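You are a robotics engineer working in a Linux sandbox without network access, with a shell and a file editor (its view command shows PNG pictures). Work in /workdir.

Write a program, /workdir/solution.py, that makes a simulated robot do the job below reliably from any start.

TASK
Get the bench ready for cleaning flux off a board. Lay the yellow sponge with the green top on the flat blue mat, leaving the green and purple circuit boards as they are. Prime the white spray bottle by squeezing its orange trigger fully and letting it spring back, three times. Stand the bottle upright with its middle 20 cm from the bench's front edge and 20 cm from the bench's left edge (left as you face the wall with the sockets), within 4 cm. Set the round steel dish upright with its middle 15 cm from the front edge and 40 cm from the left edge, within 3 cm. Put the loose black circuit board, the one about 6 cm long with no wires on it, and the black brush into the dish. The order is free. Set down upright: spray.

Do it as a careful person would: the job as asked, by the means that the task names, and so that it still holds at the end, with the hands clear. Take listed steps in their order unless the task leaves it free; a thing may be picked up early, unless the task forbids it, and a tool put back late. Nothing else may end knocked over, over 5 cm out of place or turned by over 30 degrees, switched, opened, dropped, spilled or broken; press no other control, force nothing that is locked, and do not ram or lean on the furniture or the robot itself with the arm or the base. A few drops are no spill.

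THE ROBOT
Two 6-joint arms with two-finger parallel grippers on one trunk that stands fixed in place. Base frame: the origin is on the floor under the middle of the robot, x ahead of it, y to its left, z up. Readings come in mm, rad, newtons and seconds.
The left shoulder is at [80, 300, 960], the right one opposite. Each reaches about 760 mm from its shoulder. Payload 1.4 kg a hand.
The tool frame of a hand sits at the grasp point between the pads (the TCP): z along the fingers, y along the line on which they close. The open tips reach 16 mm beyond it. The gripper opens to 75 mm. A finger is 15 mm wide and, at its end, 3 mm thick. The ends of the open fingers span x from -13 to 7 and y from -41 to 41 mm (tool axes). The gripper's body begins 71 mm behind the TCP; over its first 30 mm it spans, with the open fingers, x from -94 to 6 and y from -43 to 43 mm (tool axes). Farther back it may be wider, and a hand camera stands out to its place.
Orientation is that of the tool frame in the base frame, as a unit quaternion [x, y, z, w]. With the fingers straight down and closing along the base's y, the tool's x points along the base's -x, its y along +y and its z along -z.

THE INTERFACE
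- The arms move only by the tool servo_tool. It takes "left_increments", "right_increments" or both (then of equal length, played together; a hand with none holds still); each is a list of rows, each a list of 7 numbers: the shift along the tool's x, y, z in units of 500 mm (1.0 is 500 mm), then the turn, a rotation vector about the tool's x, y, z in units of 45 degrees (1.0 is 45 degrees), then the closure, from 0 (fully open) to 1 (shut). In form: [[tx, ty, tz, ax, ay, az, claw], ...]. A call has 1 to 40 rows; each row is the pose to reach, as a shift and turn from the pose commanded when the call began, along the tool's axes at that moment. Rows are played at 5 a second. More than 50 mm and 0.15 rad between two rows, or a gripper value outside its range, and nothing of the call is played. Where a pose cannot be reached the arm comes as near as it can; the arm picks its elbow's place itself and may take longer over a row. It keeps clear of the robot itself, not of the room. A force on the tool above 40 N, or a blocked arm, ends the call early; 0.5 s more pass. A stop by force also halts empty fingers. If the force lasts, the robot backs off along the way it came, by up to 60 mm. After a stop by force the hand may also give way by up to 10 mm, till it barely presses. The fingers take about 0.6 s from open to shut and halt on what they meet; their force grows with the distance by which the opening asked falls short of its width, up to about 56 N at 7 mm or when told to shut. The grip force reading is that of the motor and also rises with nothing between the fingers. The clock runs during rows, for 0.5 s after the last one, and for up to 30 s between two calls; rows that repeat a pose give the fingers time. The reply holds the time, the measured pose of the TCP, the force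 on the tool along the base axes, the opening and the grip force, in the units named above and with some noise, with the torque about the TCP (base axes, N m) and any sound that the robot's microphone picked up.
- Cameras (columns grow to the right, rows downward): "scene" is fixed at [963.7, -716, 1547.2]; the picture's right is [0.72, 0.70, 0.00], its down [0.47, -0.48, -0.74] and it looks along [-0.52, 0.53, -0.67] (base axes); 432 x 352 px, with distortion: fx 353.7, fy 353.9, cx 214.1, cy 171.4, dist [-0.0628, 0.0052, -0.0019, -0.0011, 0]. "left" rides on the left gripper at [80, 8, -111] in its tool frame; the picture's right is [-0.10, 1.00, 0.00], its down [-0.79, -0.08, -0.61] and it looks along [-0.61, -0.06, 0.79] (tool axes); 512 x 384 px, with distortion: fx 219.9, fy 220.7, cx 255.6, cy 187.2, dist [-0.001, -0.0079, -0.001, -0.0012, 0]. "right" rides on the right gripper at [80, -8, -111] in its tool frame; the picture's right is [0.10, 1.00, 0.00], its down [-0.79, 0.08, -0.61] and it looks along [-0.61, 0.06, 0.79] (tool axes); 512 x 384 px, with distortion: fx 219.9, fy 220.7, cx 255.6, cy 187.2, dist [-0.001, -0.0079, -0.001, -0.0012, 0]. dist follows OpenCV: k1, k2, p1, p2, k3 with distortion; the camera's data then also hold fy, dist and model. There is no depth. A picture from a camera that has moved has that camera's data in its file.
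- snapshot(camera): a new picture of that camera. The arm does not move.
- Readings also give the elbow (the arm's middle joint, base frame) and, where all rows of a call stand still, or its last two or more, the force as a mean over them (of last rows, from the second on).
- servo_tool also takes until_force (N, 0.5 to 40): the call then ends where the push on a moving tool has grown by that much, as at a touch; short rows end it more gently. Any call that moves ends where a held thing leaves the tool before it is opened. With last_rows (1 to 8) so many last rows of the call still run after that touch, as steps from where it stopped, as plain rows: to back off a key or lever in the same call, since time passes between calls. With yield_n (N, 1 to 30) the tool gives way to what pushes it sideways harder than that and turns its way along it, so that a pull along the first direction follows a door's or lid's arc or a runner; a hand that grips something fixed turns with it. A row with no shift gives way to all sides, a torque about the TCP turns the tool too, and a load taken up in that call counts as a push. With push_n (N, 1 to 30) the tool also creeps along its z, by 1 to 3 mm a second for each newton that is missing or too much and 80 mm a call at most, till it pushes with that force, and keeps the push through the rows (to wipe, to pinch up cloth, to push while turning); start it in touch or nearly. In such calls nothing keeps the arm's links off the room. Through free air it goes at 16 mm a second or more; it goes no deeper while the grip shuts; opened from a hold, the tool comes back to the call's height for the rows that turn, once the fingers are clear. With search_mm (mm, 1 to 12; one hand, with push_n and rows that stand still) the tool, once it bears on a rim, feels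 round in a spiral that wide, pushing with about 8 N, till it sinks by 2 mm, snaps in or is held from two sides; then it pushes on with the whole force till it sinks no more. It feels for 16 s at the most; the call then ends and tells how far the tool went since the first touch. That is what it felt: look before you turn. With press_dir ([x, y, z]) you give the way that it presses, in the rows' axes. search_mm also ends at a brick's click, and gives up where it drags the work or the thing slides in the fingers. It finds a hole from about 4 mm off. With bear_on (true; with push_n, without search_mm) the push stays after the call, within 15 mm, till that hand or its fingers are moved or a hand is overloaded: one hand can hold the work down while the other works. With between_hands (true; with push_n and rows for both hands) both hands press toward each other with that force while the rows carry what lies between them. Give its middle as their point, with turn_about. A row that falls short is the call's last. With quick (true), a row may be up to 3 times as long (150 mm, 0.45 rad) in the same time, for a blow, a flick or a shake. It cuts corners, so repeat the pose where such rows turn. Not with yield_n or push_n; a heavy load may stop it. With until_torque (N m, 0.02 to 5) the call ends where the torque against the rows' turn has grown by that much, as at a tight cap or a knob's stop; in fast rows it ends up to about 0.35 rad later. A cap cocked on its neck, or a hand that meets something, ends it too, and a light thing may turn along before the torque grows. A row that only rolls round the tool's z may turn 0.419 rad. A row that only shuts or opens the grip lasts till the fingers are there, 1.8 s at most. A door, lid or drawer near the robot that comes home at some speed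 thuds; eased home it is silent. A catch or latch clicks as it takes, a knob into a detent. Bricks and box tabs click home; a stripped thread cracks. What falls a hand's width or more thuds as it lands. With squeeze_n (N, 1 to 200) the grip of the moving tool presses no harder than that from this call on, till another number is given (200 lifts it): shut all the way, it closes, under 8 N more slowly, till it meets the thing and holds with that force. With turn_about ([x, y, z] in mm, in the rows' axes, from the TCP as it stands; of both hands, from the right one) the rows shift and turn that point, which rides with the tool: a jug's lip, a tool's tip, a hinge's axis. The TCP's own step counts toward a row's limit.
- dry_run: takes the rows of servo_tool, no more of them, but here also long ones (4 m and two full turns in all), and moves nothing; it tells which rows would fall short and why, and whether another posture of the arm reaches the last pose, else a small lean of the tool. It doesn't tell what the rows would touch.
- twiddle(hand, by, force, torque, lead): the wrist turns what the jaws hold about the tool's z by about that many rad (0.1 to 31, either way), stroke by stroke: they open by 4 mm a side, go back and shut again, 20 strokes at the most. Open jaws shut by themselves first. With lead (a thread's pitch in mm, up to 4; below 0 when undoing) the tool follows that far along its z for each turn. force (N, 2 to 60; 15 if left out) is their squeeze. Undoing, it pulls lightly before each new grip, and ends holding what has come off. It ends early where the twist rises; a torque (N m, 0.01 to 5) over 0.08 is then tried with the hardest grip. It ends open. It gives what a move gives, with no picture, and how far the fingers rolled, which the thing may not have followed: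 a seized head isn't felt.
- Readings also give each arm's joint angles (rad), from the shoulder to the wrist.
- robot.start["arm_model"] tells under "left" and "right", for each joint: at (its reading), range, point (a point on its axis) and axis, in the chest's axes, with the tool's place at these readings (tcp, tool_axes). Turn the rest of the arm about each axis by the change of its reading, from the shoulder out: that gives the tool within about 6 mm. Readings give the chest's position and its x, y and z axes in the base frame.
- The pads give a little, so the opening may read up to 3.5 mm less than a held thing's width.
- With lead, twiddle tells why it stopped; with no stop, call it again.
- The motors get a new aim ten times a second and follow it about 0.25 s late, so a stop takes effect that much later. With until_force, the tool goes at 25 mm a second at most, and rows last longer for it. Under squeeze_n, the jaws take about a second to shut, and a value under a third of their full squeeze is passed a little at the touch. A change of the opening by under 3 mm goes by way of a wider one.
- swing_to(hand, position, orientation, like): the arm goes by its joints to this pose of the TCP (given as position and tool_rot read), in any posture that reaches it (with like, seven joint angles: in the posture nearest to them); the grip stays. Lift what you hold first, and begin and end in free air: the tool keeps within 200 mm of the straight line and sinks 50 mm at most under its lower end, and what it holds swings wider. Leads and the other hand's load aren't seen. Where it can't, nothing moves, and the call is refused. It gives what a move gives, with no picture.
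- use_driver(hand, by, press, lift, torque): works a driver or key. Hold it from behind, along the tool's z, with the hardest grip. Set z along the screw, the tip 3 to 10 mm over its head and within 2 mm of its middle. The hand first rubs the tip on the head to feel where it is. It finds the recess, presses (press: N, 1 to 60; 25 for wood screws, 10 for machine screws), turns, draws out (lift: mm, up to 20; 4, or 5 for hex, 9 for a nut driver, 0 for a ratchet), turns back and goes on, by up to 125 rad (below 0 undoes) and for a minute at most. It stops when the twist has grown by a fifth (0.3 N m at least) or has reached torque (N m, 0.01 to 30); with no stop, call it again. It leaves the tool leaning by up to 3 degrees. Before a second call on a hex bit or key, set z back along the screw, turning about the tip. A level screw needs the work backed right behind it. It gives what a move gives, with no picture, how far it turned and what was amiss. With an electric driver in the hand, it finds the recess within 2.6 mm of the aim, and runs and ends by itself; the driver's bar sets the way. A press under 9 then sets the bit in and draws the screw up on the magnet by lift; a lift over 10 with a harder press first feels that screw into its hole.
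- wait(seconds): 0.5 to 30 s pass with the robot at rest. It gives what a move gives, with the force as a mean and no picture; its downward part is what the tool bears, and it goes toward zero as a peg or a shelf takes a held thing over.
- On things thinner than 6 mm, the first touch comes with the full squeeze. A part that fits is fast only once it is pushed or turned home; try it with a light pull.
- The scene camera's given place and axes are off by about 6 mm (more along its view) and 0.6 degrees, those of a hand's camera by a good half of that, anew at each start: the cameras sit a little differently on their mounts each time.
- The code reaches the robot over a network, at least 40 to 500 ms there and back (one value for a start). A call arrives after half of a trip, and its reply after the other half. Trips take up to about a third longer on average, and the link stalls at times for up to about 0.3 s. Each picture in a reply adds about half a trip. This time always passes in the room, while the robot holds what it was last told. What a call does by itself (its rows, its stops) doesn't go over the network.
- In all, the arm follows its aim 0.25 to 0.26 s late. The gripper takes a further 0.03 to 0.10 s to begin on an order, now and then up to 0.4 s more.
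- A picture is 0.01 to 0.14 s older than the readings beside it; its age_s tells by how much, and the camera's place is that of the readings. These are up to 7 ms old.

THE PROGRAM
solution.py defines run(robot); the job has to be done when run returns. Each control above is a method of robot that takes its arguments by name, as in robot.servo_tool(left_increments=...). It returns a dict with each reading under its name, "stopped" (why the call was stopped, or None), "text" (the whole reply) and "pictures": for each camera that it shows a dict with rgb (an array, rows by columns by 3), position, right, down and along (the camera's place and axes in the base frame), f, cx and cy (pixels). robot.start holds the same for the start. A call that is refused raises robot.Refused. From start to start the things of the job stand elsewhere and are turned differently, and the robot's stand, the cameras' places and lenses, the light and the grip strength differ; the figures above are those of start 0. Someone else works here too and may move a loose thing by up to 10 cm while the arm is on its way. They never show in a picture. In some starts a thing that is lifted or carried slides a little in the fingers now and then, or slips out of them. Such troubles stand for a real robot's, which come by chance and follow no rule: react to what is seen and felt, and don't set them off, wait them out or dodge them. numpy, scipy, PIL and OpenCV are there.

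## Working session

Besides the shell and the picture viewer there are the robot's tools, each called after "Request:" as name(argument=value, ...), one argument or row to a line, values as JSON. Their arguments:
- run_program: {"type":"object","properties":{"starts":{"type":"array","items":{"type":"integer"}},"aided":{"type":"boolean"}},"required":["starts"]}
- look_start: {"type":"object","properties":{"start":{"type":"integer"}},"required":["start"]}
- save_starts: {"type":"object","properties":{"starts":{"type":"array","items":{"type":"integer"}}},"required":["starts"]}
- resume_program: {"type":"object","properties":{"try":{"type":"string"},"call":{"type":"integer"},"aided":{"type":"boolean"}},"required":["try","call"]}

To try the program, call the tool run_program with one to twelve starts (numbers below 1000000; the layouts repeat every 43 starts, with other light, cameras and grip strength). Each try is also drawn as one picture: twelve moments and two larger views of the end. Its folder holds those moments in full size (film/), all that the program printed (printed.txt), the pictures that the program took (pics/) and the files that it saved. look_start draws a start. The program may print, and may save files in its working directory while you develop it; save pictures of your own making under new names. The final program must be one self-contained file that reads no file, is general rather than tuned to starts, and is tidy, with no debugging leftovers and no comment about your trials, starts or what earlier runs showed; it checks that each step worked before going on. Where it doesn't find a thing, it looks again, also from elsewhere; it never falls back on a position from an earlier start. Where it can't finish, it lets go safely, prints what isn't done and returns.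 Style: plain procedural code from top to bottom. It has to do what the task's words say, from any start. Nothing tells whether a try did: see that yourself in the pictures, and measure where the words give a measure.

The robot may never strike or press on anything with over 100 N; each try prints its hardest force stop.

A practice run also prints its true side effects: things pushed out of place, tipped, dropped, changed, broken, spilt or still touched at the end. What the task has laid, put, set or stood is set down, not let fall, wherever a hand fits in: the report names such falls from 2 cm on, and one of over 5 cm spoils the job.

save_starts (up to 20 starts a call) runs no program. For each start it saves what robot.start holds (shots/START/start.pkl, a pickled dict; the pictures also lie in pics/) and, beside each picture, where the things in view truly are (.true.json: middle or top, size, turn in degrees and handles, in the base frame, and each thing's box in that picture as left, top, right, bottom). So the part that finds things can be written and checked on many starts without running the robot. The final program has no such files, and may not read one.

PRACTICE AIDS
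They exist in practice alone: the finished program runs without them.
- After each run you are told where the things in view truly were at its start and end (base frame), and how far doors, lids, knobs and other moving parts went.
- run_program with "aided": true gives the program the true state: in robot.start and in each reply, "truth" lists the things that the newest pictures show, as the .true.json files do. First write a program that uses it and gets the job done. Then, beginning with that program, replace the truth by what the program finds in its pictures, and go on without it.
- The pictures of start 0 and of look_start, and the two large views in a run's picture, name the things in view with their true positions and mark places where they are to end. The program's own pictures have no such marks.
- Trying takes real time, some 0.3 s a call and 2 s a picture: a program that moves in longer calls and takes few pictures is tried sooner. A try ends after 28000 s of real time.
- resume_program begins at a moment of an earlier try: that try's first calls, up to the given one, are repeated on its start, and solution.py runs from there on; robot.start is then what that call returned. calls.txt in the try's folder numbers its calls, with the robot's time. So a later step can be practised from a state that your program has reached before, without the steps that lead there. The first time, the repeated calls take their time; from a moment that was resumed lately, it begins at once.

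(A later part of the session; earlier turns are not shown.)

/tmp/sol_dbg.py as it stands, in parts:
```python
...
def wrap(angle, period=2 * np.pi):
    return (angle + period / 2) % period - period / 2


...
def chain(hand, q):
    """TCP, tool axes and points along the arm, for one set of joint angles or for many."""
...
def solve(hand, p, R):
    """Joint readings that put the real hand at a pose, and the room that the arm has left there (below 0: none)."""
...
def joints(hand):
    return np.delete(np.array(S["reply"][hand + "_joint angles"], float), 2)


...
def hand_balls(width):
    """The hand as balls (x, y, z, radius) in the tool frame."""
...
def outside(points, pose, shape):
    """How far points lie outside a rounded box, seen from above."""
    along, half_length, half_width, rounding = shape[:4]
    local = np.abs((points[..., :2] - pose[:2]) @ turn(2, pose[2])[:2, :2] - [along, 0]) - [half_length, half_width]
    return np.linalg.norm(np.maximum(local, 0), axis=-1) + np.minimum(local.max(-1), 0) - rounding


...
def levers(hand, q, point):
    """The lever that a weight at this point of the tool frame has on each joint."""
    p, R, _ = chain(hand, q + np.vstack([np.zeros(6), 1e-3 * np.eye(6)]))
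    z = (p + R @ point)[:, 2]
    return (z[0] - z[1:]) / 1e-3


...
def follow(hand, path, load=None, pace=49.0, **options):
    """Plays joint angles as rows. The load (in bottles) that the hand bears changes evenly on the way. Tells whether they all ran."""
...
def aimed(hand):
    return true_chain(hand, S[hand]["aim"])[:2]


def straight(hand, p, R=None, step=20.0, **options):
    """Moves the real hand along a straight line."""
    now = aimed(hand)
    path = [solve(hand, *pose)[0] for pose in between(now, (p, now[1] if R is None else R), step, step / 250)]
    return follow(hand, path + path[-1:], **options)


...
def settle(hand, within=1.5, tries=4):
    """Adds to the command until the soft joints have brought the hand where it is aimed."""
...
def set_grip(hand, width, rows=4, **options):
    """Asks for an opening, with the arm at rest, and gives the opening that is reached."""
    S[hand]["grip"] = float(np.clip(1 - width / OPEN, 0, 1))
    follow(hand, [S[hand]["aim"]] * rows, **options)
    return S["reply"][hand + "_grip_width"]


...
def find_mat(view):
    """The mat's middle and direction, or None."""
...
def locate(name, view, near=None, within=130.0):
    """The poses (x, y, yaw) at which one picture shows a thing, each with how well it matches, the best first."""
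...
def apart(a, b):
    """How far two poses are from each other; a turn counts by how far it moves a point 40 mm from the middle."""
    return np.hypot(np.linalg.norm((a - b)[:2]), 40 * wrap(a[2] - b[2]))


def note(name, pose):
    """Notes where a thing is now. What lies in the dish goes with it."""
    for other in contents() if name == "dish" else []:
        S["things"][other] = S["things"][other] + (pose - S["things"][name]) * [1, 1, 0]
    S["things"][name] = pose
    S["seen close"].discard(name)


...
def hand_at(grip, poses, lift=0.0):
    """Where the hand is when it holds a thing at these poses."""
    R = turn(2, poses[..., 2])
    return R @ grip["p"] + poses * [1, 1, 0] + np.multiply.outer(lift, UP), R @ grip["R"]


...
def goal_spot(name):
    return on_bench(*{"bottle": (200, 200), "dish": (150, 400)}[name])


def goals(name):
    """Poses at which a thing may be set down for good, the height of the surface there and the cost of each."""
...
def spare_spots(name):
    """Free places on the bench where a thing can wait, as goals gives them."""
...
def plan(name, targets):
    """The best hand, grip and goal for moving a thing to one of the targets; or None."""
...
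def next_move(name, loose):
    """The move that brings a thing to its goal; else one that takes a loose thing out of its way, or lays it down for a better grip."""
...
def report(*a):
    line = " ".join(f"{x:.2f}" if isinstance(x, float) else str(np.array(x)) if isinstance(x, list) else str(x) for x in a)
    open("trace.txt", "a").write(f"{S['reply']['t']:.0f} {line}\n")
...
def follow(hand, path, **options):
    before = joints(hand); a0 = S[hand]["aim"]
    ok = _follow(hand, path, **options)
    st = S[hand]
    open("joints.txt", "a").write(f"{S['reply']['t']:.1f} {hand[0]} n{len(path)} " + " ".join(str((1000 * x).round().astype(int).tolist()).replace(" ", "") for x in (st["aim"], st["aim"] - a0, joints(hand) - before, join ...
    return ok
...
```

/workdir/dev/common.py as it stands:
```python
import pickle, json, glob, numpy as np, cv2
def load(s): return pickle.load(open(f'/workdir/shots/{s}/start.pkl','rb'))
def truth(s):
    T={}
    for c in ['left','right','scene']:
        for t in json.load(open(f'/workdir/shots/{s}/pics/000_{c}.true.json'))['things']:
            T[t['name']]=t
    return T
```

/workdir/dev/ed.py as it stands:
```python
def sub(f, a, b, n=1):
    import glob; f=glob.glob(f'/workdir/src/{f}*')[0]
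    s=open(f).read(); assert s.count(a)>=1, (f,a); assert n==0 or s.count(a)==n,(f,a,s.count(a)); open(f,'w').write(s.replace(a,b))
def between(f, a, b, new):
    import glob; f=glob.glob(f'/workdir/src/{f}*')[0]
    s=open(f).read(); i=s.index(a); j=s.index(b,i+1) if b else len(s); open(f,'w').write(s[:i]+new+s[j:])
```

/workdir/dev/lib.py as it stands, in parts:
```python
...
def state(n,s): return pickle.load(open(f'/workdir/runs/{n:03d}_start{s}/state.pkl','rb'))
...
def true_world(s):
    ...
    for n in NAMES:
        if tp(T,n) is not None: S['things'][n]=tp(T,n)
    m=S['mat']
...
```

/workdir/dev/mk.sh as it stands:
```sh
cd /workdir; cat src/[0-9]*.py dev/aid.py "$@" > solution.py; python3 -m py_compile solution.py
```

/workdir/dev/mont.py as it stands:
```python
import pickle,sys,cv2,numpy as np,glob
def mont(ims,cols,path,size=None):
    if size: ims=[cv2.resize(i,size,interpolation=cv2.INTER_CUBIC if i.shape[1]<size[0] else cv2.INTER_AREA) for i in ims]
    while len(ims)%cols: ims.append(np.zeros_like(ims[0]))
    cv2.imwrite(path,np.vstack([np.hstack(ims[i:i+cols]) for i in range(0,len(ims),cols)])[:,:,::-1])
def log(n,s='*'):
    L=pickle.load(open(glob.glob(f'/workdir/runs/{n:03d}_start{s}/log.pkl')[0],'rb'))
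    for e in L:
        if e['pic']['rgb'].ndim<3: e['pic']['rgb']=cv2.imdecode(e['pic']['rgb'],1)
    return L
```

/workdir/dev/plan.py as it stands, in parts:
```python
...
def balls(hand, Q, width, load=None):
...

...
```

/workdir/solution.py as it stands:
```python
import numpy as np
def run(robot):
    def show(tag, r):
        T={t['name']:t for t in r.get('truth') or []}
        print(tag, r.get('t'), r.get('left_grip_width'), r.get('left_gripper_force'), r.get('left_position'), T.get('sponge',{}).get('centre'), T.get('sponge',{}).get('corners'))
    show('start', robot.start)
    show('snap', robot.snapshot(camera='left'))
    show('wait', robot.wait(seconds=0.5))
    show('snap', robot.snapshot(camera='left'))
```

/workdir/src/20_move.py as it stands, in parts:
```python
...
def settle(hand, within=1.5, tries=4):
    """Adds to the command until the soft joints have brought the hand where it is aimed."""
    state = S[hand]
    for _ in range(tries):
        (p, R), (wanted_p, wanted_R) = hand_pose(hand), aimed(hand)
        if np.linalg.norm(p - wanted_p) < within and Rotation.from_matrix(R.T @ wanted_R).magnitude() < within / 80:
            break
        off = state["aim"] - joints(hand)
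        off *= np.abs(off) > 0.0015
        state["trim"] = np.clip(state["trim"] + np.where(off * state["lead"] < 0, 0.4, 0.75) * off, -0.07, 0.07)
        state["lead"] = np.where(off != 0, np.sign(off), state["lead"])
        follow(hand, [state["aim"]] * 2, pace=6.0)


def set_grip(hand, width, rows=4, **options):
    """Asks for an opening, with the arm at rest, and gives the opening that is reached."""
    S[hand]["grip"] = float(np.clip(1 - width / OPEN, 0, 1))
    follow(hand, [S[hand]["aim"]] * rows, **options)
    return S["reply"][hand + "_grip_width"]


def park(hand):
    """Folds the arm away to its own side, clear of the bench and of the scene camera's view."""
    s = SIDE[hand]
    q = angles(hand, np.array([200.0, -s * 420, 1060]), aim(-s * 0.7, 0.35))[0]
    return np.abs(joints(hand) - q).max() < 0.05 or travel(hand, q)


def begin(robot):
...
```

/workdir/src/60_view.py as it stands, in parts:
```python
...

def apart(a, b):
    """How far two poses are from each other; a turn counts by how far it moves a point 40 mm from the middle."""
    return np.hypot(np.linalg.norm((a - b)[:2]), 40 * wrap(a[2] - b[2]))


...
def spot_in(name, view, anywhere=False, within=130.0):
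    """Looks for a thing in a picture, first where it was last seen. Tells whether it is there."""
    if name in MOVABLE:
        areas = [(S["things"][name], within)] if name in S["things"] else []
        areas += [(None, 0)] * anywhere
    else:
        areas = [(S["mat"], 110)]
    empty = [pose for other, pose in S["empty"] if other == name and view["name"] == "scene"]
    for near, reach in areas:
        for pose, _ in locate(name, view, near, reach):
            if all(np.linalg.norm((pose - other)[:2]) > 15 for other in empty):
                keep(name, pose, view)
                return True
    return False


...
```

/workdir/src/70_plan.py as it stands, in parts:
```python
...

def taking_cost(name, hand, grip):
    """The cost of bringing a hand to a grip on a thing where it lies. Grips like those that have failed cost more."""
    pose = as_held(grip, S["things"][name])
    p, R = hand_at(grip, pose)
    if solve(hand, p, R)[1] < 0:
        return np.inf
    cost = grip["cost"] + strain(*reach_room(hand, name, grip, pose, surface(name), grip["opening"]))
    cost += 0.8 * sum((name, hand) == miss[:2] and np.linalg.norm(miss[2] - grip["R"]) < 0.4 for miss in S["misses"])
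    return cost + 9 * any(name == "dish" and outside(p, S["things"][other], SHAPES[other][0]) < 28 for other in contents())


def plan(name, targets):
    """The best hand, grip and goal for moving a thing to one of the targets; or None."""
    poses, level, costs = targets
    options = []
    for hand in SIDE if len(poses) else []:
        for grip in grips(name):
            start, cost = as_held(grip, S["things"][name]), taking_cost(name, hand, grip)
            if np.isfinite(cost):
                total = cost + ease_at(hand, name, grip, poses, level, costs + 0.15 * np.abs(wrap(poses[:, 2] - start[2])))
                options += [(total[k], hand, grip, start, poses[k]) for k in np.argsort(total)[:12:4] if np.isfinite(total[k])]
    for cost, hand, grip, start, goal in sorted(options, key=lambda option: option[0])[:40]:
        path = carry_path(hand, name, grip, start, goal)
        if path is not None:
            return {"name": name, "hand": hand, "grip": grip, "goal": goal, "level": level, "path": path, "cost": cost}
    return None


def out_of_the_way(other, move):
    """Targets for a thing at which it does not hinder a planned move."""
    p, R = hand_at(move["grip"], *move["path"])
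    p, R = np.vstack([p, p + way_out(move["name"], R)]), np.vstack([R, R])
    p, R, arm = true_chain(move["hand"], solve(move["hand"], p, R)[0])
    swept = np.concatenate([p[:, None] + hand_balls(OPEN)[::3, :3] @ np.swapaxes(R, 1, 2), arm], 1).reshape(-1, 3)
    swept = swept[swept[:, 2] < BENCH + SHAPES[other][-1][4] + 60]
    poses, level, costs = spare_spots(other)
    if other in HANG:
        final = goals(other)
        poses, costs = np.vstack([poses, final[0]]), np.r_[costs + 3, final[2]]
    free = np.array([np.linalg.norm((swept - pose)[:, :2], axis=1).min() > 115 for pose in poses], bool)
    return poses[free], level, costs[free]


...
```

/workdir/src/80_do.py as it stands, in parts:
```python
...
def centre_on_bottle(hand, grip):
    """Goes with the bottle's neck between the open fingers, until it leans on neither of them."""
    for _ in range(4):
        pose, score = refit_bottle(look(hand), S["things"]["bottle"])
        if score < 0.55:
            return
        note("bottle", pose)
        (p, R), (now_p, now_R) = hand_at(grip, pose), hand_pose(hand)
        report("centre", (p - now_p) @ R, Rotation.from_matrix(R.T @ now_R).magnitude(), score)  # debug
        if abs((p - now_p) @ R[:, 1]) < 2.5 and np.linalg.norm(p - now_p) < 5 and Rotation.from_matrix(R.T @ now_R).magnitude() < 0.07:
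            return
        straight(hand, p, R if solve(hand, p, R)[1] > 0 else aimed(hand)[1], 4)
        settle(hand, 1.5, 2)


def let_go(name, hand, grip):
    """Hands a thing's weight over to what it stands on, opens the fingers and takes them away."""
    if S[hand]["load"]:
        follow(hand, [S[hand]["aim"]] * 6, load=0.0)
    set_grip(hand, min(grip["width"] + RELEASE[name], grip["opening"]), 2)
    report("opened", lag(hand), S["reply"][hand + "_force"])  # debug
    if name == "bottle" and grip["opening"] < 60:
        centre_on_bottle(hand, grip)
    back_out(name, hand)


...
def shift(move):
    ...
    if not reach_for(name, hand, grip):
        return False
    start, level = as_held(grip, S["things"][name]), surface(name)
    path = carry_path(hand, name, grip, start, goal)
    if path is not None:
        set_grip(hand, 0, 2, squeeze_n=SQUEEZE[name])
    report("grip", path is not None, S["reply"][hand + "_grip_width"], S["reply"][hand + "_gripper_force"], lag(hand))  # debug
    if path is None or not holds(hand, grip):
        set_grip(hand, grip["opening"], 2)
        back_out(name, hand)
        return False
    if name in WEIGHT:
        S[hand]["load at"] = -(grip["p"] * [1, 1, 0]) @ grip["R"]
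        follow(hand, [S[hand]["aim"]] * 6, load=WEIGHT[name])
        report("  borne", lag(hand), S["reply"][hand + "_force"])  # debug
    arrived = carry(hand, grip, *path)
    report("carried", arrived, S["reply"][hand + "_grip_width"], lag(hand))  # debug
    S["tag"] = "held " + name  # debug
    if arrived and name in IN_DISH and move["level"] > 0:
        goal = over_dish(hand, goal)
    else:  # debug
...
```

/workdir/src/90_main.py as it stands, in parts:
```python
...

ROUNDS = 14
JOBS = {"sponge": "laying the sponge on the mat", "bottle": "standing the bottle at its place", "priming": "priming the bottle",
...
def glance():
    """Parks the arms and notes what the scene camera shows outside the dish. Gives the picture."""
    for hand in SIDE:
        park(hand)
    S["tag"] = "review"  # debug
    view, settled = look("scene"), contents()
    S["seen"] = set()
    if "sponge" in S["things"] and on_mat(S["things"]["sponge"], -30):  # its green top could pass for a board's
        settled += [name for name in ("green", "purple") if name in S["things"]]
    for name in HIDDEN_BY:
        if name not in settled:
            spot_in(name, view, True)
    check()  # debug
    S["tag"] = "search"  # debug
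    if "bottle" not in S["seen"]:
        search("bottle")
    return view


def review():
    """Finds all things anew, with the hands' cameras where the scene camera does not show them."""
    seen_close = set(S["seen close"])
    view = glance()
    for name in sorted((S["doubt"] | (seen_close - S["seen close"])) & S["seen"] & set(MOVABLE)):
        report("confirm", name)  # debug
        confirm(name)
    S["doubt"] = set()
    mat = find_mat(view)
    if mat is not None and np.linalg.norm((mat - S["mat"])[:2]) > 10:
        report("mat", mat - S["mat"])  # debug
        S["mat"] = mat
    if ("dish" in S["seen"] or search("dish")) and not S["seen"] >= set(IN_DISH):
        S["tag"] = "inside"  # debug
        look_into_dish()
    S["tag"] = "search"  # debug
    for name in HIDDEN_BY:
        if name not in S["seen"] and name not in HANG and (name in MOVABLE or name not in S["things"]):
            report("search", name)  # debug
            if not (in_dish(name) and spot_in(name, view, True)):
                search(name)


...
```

```bash
cd /workdir/dev; python3 - <<'E'
from ed import *
# settle after a stop
sub('20','''        off = state["aim"] - joints(hand)
        off *= np.abs(off) > 0.0015
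''','''        off = state["aim"] - joints(hand)
        off *= (np.abs(off) > 0.0015) & (not S["reply"]["stopped"])  # after a stop the arm sags until it is told again
''')
sub('20','''def set_grip(hand, width, rows=4, **options):
    """Asks for an opening, with the arm at rest, and gives the opening that is reached."""
    S[hand]["grip"] = float(np.clip(1 - width / OPEN, 0, 1))
    follow(hand, [S[hand]["aim"]] * rows, **options)
    return S["reply"][hand + "_grip_width"]
''','''def set_grip(hand, width, rows=4, **options):
    """Asks for an opening, with the arm at rest, and gives the opening that is reached."""
    S[hand]["grip"] = float(np.clip(1 - width / OPEN, 0, 1))
    follow(hand, [S[hand]["aim"]] * rows, **options)
    return S["reply"][hand + "_grip_width"]


def open_to(hand, width):
    """Opens the fingers and waits until they are there."""
    for _ in range(3):
        if set_grip(hand, width, 3) > width - 1.5:
            break
        report("slow to open", width, S["reply"][hand + "_grip_width"])  # debug
''')
sub('80','''    set_grip(hand, min(grip["width"] + RELEASE[name], grip["opening"]), 2)
''','''    open_to(hand, min(grip["width"] + RELEASE[name], grip["opening"]))
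''')
sub('80','''        set_grip(hand, grip["opening"], 2)
        back_out''','''        open_to(hand, grip["opening"])
        back_out''')
between('80','''        if abs((p - now_p) @ R[:, 1]) < 2.5''','''        settle(hand, 1.5, 2)''','''        askew = Rotation.from_matrix(R.T @ now_R).magnitude() > 0.25 and solve(hand, p, R)[1] > 0
        if abs((p - now_p) @ R[:, 1]) < 2.5 and np.linalg.norm(p - now_p) < 5 and not askew:
            return
        straight(hand, p, R if askew else aimed(hand)[1], 4)
''')
# prior
sub('60','''        for pose, _ in locate(name, view, near, reach):
''','''        found = locate(name, view, near, reach)
        if name in S["seen close"] and name in ("board", "brush", "sponge"):  # a shadow may match as well as the thing itself
            found.sort(key=lambda entry: 0.012 * min(apart(entry[0], S["things"][name], np.pi), 15) - entry[1])
        for pose, _ in found:
''')
sub('60','''def apart(a, b):''','''def apart(a, b, period=2 * np.pi):''')
sub('60','''40 * wrap(a[2] - b[2]))''','''40 * wrap(a[2] - b[2], period))''')
# give cost
sub('70','''def taking_cost(name, hand, grip):''','''def load_point(grip):
    """Where the weight of the held thing acts, in the tool frame."""
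    return -(grip["p"] * [1, 1, 0]) @ grip["R"]


def droop(name, hand, grip, poses):
    """The cost of bearing a thing at these poses where the arm gives so far under it that it may count as blocked."""
    worst = 0.0
    for q in solve(hand, *hand_at(grip, poses))[0] if name == "bottle" else []:
        R = chain(hand, np.array([q, q - GIVE * levers(hand, q, load_point(grip))]))[1]
        worst = max(worst, Rotation.from_matrix(R[0].T @ R[1]).magnitude())
    return 80 * max(worst - 0.155, 0)


def taking_cost(name, hand, grip):''')
sub('70','''                options += [(total[k], hand, grip, start, poses[k]) for k in np.argsort(total)[:12:4] if np.isfinite(total[k])]
''','''                options += [(total[k] + droop(name, hand, grip, np.array([start, poses[k]])), hand, grip, start, poses[k])
                            for k in np.argsort(total)[:12:4] if np.isfinite(total[k])]
''')
sub('80','''-(grip["p"] * [1, 1, 0]) @ grip["R"]''','''load_point(grip)''')
# mat
sub('90','''    mat = find_mat(view)
    if mat is not None and np.linalg.norm((mat - S["mat"])[:2]) > 10:
        report("mat", mat - S["mat"])  # debug
        S["mat"] = mat
''','')
sub('90','''    S["seen"] = set()
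''','''    S["seen"], mat = set(), find_mat(view)
    if mat is not None and np.linalg.norm((mat - S["mat"])[:2]) > 10:
        report("mat", mat - S["mat"])  # debug
        for name in {"green", "purple"} & set(S["things"]):
            note(name, S["things"][name] + (mat - S["mat"]) * [1, 1, 0])
        S["mat"] = mat
''')
E
cat t2.py; cat c1.py; nproc; time python3 t2.py 2>&1 | tail -40 | cut -c1-260
```

```text
from lib import *
import lib
for s in map(int,sys.argv[1:]):
    true_world(s);line=[f'{s:2d}'];S['seen']=set(S['things'])
    def shift(P):
        global t
        g=P['grip'];path=P['path'];m=P['name'];note(m,P['goal'])
        line.append(f"{m[:3]}{'' if finished(m) else '*'} {P['hand'][0]} c{P['cost']:.1f} t{np.arccos(-g['R'][2,2]):.1f} w{g['width']} h{path[1].max():.0f}"+(f" {time.time()-t:.0f}s" if time.time()-t>8 else ''))
        if m=='sponge' and finished(m): line[-1]+=f" cov{share(P['goal']):.2f}"
        return True
    def prime(hand,grip):
        S['squeezes']=3;line.append(f"P {hand[0]}{taking_cost('bottle',hand,grip):.1f}");return True
    lib.shift=shift;lib.prime=prime
    for k in range(14):
        t=time.time()
        jobs = sorted([job for job in JOBS if not finished(job)], key=lambda job: job != S["urgent"])
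        unfinished = [name for name in MOVABLE if name in jobs]
        if not (any(attempt(job, unfinished, False) for job in jobs) or any(attempt(job, MOVABLE, True) for job in jobs)): break
    print(" | ".join(line),jobs or '',flush=True)
from lib import *
true_world(7);S['things']={}
G=grips('bottle')
for x in range(380,720,50):
    for y in (120,200,280,360):
        out=[]
        for yaw in np.arange(12)*np.pi/6:
            S['things']['bottle']=np.array([x,y,yaw])
            c=min((taking_cost('bottle',h,g),h[0],g['width'],abs(g['skew'])) for h in SIDE for g in G)
            out.append(f"{c[0]:.1f}{c[1]}{'n' if c[2]>25 else 's' if c[3] else ' '}" if np.isfinite(c[0]) else ' --- ')
        print(x,y,' '.join(out))
2
real	0m0.561s
user	0m0.466s
sys	0m0.096s
```

```bash
cd /workdir/dev; (python3 t2.py $(seq 0 14) > o1.txt 2>&1 &) ; time python3 t2.py $(seq 15 29) > o2.txt 2>&1; sleep 20; cat o1.txt o2.txt | sed -E 's/ \| dis/ |dis/; s/ h[0-9]+//g' | cut -c1-230
```

```text
 0 | spo l c5.6 t0.9 w64 cov0.68 | bot l c1.4 t1.2 w22 | P l0.0 |dis l c0.0 t0.3 w3 | boa r c0.8 t0.6 w29 | bru r c0.5 t0.4 w9 
 1 | spo l c4.9 t0.7 w64 cov0.77 | bot l c1.1 t0.8 w22 | P l0.0 |dis l c0.0 t0.3 w3 | boa r c0.5 t0.4 w29 | bru r c0.7 t0.4 w9 
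 2 | spo l c4.9 t0.8 w64 cov0.77 | bot l c1.4 t0.6 w22 | P r0.0 |dis l c0.0 t0.3 w3 | boa r c0.7 t0.6 w29 | bru r c0.2 t0.2 w9 
 3 | spo l c5.0 t0.8 w64 cov0.77 | bot r c3.6 t1.4 w22 | P l0.0 |dis r c0.0 t0.3 w3 | boa r c1.2 t0.4 w52 | bru r c0.3 t0.2 w9 
 4 | spo l c5.0 t0.8 w64 cov0.77 | bot l c1.9 t0.8 w22 | P r0.0 |dis l c0.0 t0.3 w3 | boa r c3.5 t0.9 w52 | bru r c0.6 t0.6 w9 
 5 | spo l c5.1 t0.8 w64 cov0.77 | bot l c1.8 t1.2 w22 | P l0.0 |dis r c0.0 t0.3 w3 | boa r c0.9 t0.7 w29 | bru r c1.6 t0.8 w9 
 6 | spo r c6.3 t0.9 w64 cov0.64 | bot l c1.2 t0.8 w22 | P l0.0 |dis l c0.0 t0.3 w3 | boa r c1.4 t0.6 w52 | bru r c0.6 t0.4 w9 
 7 | spo r c6.8 t0.9 w64 cov0.64 | bot l c2.3 t0.8 w22 | P l0.0 |dis l c0.0 t0.3 w3 | boa r c0.5 t0.4 w29 | bru r c0.5 t0.4 w9 
 8 | spo l c5.2 t0.7 w64 cov0.76 | bot l c0.9 t0.8 w22 | P l0.0 |dis l c0.0 t0.3 w3 | boa r c0.4 t0.4 w29 | bru r c0.2 t0.2 w9 
 9 | spo l c4.8 t0.7 w64 cov0.77 | bot l c1.3 t0.6 w22 | P r0.0 |dis r c0.0 t0.3 w3 | boa r c1.2 t0.4 w52 | bru r c0.2 t0.2 w9 
10 | spo l c4.8 t0.6 w64 cov0.77 | bot l c1.1 t0.6 w22 | P l0.0 |dis l c0.0 t0.3 w3 | boa r c0.5 t0.2 w29 | bru r c0.2 t0.0 w9 
11 | spo l c4.9 t0.7 w64 cov0.77 | bot l c3.9 t0.8 w22 | P l0.0 |dis r c0.0 t0.3 w3 | boa r c0.4 t0.4 w29 | bru r c0.2 t0.2 w9 
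12 | spo l c5.0 t0.6 w64 cov0.76 | bot l c1.8 t0.8 w22 | P l0.0 |dis l c0.0 t0.3 w3 | boa r c2.3 t0.8 w29 | bru r c0.4 t0.4 w9 
13 | spo l c4.9 t0.8 w64 cov0.77 | bot l c2.2 t0.8 w22 | P r0.0 |dis l c0.0 t0.3 w3 | boa r c0.8 t0.6 w29 | bru r c1.6 t0.8 w9 
14 | spo l c5.0 t0.7 w64 cov0.77 | bot r c4.8 t1.4 w22 | P l0.0 |dis l c0.0 t0.3 w3 | boa r c1.3 t0.4 w52 | bru r c0.5 t0.4 w9 
15 | spo l c4.9 t0.8 w64 cov0.77 | bot l c2.0 t0.8 w22 | P l0.0 |dis r c0.0 t0.3 w3 | boa r c0.8 t0.7 w29 | bru r c2.3 t0.8 w9 
16 | spo r c7.0 t0.9 w64 cov0.63 | bot l c1.3 t0.8 w22 | P l0.0 |dis r c0.0 t0.3 w3 | boa r c0.6 t0.6 w29 | bru r c1.6 t0.6 w9 
17 | spo l c4.9 t0.8 w64 cov0.77 | bot l c1.9 t0.8 w22 | P r0.0 |dis l c0.0 t0.3 w3 | boa r c1.8 t0.7 w52 | bru r c0.6 t0.6 w9 
18 | spo l c6.5 t0.7 w64 cov0.65 | bot r c2.7 t1.4 w22 | P l0.0 |dis r c0.0 t0.3 w3 | boa r c1.6 t0.6 w52 | bru r c0.5 t0.4 w9 
19 | spo l c4.9 t0.8 w64 cov0.77 | bot l c1.4 t1.0 w22 | P l0.0 |dis l c0.0 t0.3 w3 | boa r c1.8 t0.7 w52 | bru r c0.6 t0.6 w9 
20 | spo l c4.8 t0.4 w64 cov0.77 | bot l c1.7 t0.8 w22 | P l0.0 |dis l c0.0 t0.3 w3 | boa r c1.2 t0.4 w52 | bru r c0.4 t0.2 w9 
21 | spo l c4.7 t0.4 w64 cov0.77 | bot l c1.0 t0.6 w22 | P l0.0 |dis l c0.0 t0.3 w3 | boa r c0.4 t0.2 w29 | bru r c0.3 t0.2 w9 
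22 | spo r c7.5 t0.9 w64 cov0.63 | bot l c5.5 t1.4 w31 | P l0.0 |dis r c0.0 t0.3 w3 | boa r c4.4 t0.9 w52 | bru r c0.5 t0.4 w9 
23 | spo l c4.9 t0.8 w64 cov0.77 | bot l c2.2 t1.0 w22 | P l0.0 |dis l c0.0 t0.3 w3 | boa r c0.3 t0.2 w29 | bru r c0.3 t0.2 w9 
24 | bot* r c8.5 t1.4 w22 | spo l c5.6 t0.9 w64 cov0.68 | bot r c2.7 t1.2 w22 | P l0.0 |dis r c0.0 t0.3 w3 | boa r c0.6 t0.6 w29 | bru r c0.5 t0.4 w9 
25 | bot* r c9.5 t1.4 w31 | spo l c4.9 t0.7 w64 cov0.77 | bot r c3.5 t1.2 w22 | P l0.0 |dis l c0.0 t0.3 w3 | boa r c1.2 t0.4 w52 | bru r c1.8 t0.6 w9 
26 |dis* l c3.0 t0.3 w3 | dis* l c3.0 t0.3 w3 | dis* l c3.0 t0.3 w3 | spo r c11.2 t0.7 w64 cov0.64 | bot l c1.2 t0.8 w22 | P l0.0 | dis l c0.0 t0.3 w3 | boa r c1.2 t0.4 w52 | bru r c0.3 t0.2 w9 
27 | spo l c4.9 t0.6 w64 cov0.77 | bot l c1.4 t0.6 w22 | P r0.0 |dis l c0.0 t0.3 w3 | boa r c0.9 t0.7 w29 | bru r c0.4 t0.4 w9 
28 | spo r c6.4 t0.9 w64 cov0.64 | bot l c2.5 t0.6 w22 | P r0.0 |dis l c0.0 t0.3 w3 | boa r c0.4 t0.4 w29 | bru r c0.3 t0.2 w9 
29 | spo l c5.1 t0.8 w64 cov0.77 | bot l c1.7 t0.8 w22 | P l0.0 |dis l c0.0 t0.3 w3 | boa r c1.2 t0.8 w29 | bru r c0.5 t0.4 w9 
real	2m9.962s
user	2m6.398s
sys	0m3.033s
```

```bash
cd /workdir/dev; python3 - <<'E'
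from lib import *
import lib
true_world(26);S['seen']=set(S['things'])
print({k:v for k,v in S['things'].items()},S['mat'],S['bench'],goal_spot('dish'),goal_spot('bottle'))
for k in range(4):
    t=goals('sponge');d=plan('sponge',t)
    print('direct',d and (d['hand'],d['cost'],d['goal']))
    for other in ('dish','bottle','board','brush'):
        pose=S['things'].pop(other);f=plan('sponge',goals('sponge'));S['things'][other]=pose
        print('  without',other,f and (f['hand'],round(f['cost'],2),f['goal'],np.arccos(-f['grip']['R'][2,2])))
    m=next_move('sponge',['bottle','dish','board','brush']);print(m['name'],m['hand'],m['goal'],m['cost']);note(m['name'],m['goal'])
E
```

```text
{'bottle': array([561.99, 275.48,   3.09]), 'dish': array([ 428.  , -168.  ,   -0.99]), 'board': array([ 576.  , -379.  ,    1.26]), 'brush': array([ 442.  , -394.  ,    1.27]), 'sponge': array([519.  ,  33.  ,   0.89]), 'green': array([675.  ,  70.  ,  -1.47]), 'purple': array([665.  , -35.  ,  -1.71])} [675.    30.    -1.57] [330. 350.   0.] [480. -50. 800.] [530. 150. 800.]
direct ('right', np.float64(11.199663714623195), array([699.  , -90.  ,   0.35]))
  without dish ('right', np.float64(6.26), array([699.  , -90.  ,   0.52]), np.float64(0.87))
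  without bottle ('right', np.float64(11.2), array([699.  , -90.  ,   0.35]), np.float64(0.6999999999999998))
  without board ('right', np.float64(11.2), array([699.  , -90.  ,   0.35]), np.float64(0.6999999999999998))
  without brush ('right', np.float64(11.2), array([699.  , -90.  ,   0.35]), np.float64(0.6999999999999998))
dish left [ 420.   -170.      5.24] 3.049085037890151
direct ('right', np.float64(11.199663714623195), array([699.  , -90.  ,   0.35]))
  without dish ('right', np.float64(6.26), array([699.  , -90.  ,   0.52]), np.float64(0.87))
  without bottle ('right', np.float64(11.2), array([699.  , -90.  ,   0.35]), np.float64(0.6999999999999998))
  without board ('right', np.float64(11.2), array([699.  , -90.  ,   0.35]), np.float64(0.6999999999999998))
  without brush ('right', np.float64(11.2), array([699.  , -90.  ,   0.35]), np.float64(0.6999999999999998))
dish left [ 420.   -170.      5.24] 3.0
direct ('right', np.float64(11.199663714623195), array([699.  , -90.  ,   0.35]))
  without dish ('right', np.float64(6.26), array([699.  , -90.  ,   0.52]), np.float64(0.87))
  without bottle ('right', np.float64(11.2), array([699.  , -90.  ,   0.35]), np.float64(0.6999999999999998))
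  without board ('right', np.float64(11.2), array([699.  , -90.  ,   0.35]), np.float64(0.6999999999999998))
  without brush ('right', np.float64(11.2), array([699.  , -90.  ,   0.35]), np.float64(0.6999999999999998))
dish left [ 420.   -170.      5.24] 3.0
direct ('right', np.float64(11.199663714623195), array([699.  , -90.  ,   0.35]))
  without dish ('right', np.float64(6.26), array([699.  , -90.  ,   0.52]), np.float64(0.87))
  without bottle ('right', np.float64(11.2), array([699.  , -90.  ,   0.35]), np.float64(0.6999999999999998))
  without board ('right', np.float64(11.2), array([699.  , -90.  ,   0.35]), np.float64(0.6999999999999998))
  without brush ('right', np.float64(11.2), array([699.  , -90.  ,   0.35]), np.float64(0.6999999999999998))
sponge right [699.   -90.     0.35] 11.199663714623195
```

```bash
cd /workdir/dev; python3 - <<'E'
from ed import *
between('70','''    swept = np.concatenate([p[:, None]''','''    poses, level, costs = spare_spots(other)''','''    balls = hand_balls(OPEN)
    swept = np.concatenate([p[:, None] + balls[:, :3] @ np.swapaxes(R, 1, 2), arm], 1)
    radii = np.broadcast_to(np.r_[balls[:, 3], np.full(arm.shape[1], 42)], swept.shape[:2])
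    low = swept[..., 2] - radii < BENCH + SHAPES[other][-1][4] + 25
''')
between('70','''    free = np.array([np.linalg.norm((swept - pose)''','''    return poses[free], level, costs[free]''','''    free = np.array([(outside(swept[low], pose, SHAPES[other][0]) - radii[low]).min() > 35 for pose in poses], bool)
    free &= np.linalg.norm((poses - S["things"][other])[:, :2], axis=1) > 35
''')
E
(python3 t2.py 26 > o1.txt 2>&1 &) ; time python3 t2.py 24 25 > o2.txt 2>&1; sleep 5; cat o1.txt o2.txt | cut -c1-260; python3 - <<'E'
from lib import *
for s in (24,25):
    true_world(s);S['seen']=set(S['things'])
    print({k:v for k,v in S['things'].items()},S['mat'],S['bench'],goal_spot('dish'),goal_spot('bottle'))
    d=plan('sponge',goals('sponge'));print('direct',d and (d['hand'],d['cost'],d['goal']))
    m=next_move('sponge',['bottle','dish','board','brush']);print(m['name'],m['hand'],m['goal'],m['cost'])
E
```

```text
26 | spo r c11.2 t0.7 w64 h20 cov0.64 | bot l c1.2 t0.8 w22 h33 | P l0.0 | dis l c0.0 t0.3 w3 h30 | boa r c1.2 t0.4 w52 h58 | bru r c0.3 t0.2 w9 h58 
24 | bot* l c3.4 t0.6 w22 h33 | spo l c5.6 t0.9 w64 h29 cov0.68 | bot l c1.6 t0.8 w22 h33 | P l0.0 | dis r c0.0 t0.3 w3 h30 | boa r c0.6 t0.6 w29 h58 | bru r c0.5 t0.4 w9 h58 
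25 | bot* l c3.4 t0.6 w22 h33 | spo l c4.9 t0.7 w64 h29 cov0.77 | bot l c1.3 t0.8 w22 h33 | P l0.0 | dis l c0.0 t0.3 w3 h30 | boa r c1.2 t0.4 w52 h58 | bru r c1.8 t0.6 w9 h58 
{'bottle': array([557.1 , 158.61,   0.14]), 'dish': array([ 481.  , -225.  ,    0.38]), 'board': array([ 625.  , -238.  ,    0.17]), 'brush': array([ 568.  , -438.  ,   -0.63]), 'sponge': array([546.  ,  44.  ,  -0.68]), 'green': array([725.  ,  20.  ,  -1.47]), 'purple': array([715.  , -85.  ,  -1.71])} [725.   -20.    -1.57] [380. 300.   0.] [ 530. -100.  800.] [580. 100. 800.]
direct None
bottle left [550. 230.   0.] 3.379662196934701
{'bottle': array([436.05, 259.05,   6.18]), 'dish': array([ 457.  , -128.  ,   -1.36]), 'board': array([ 606.  , -256.  ,    1.36]), 'brush': array([ 569.  , -416.  ,    1.41]), 'sponge': array([454. , 152. ,  -0.7]), 'green': array([675.  , 120.  ,  -1.47]), 'purple': array([665.  ,  15.  ,  -1.71])} [675.    80.    -1.57] [330. 400.   0.] [480.   0. 800.] [530. 200. 800.]
direct None
bottle left [420. 330.   0.] 3.3794498919517024
real	0m16.195s
user	0m15.514s
sys	0m0.488s
```

```bash
cd /workdir/dev; python3 - <<'E'
from ed import *
sub('70','''    free = np.array([(outside(swept[low], pose, SHAPES[other][0]) - radii[low]).min() > 35 for pose in poses], bool)
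    free &= np.linalg.norm((poses - S["things"][other])[:, :2], axis=1) > 35
    return poses[free], level, costs[free]''','''    gap = np.array([(outside(swept[low], pose, SHAPES[other][0]) - radii[low]).min() for pose in poses])
    free = (gap > 15) & (np.linalg.norm((poses - S["things"][other])[:, :2], axis=1) > 30)
    return poses[free], level, (costs + np.maximum(35 - gap, 0) / 10)[free]''')
E
(python3 t2.py 26 > o1.txt 2>&1 &) ; time python3 t2.py 24 25 > o2.txt 2>&1; sleep 15; cat o1.txt o2.txt | cut -c1-260; sed -i 's/^ROUNDS = 14/ROUNDS = 20/' ../src/90_main.py; cd ..; sh dev/mk.sh
```

```text
26 | dis* l c4.4 t0.3 w3 h30 | spo r c6.3 t0.9 w64 h20 cov0.64 | bot l c1.2 t0.8 w22 h33 | P l0.0 | dis l c0.0 t0.3 w3 h30 | boa r c1.2 t0.4 w52 h58 | bru r c0.3 t0.2 w9 h58 
24 | bot* l c3.4 t0.6 w22 h33 | spo l c5.6 t0.9 w64 h29 cov0.68 | bot l c1.6 t0.8 w22 h33 | P l0.0 | dis r c0.0 t0.3 w3 h30 | boa r c0.6 t0.6 w29 h58 | bru r c0.5 t0.4 w9 h58 
25 | bot* l c3.4 t0.6 w22 h33 | spo l c4.9 t0.7 w64 h29 cov0.77 | bot l c1.3 t0.8 w22 h33 | P l0.0 | dis l c0.0 t0.3 w3 h30 | boa r c1.2 t0.4 w52 h58 | bru r c1.8 t0.6 w9 h58 
real	0m16.819s
user	0m16.108s
sys	0m0.543s
```

```bash
cd /workdir; cat > dev/final.sh <<'E'
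cd /workdir; cat src/[0-9]*.py | grep -v '# debug$' | python3 -c "import sys;print(sys.stdin.read().rstrip())" > solution.py; python3 -m py_compile solution.py; wc solution.py
E
sh dev/final.sh; grep -nE 'report|check\(|debug|"tag"' solution.py; python3 -m pyflakes solution.py 2>&1 | head; sh dev/mk.sh; df -h /workdir | tail -1; du -sh runs
```

```text
 1745 11738 85140 solution.py
python3.13: No module named pyflakes
/dev/vda        252G  2.9G   79G   4% /
1.4G	runs
```

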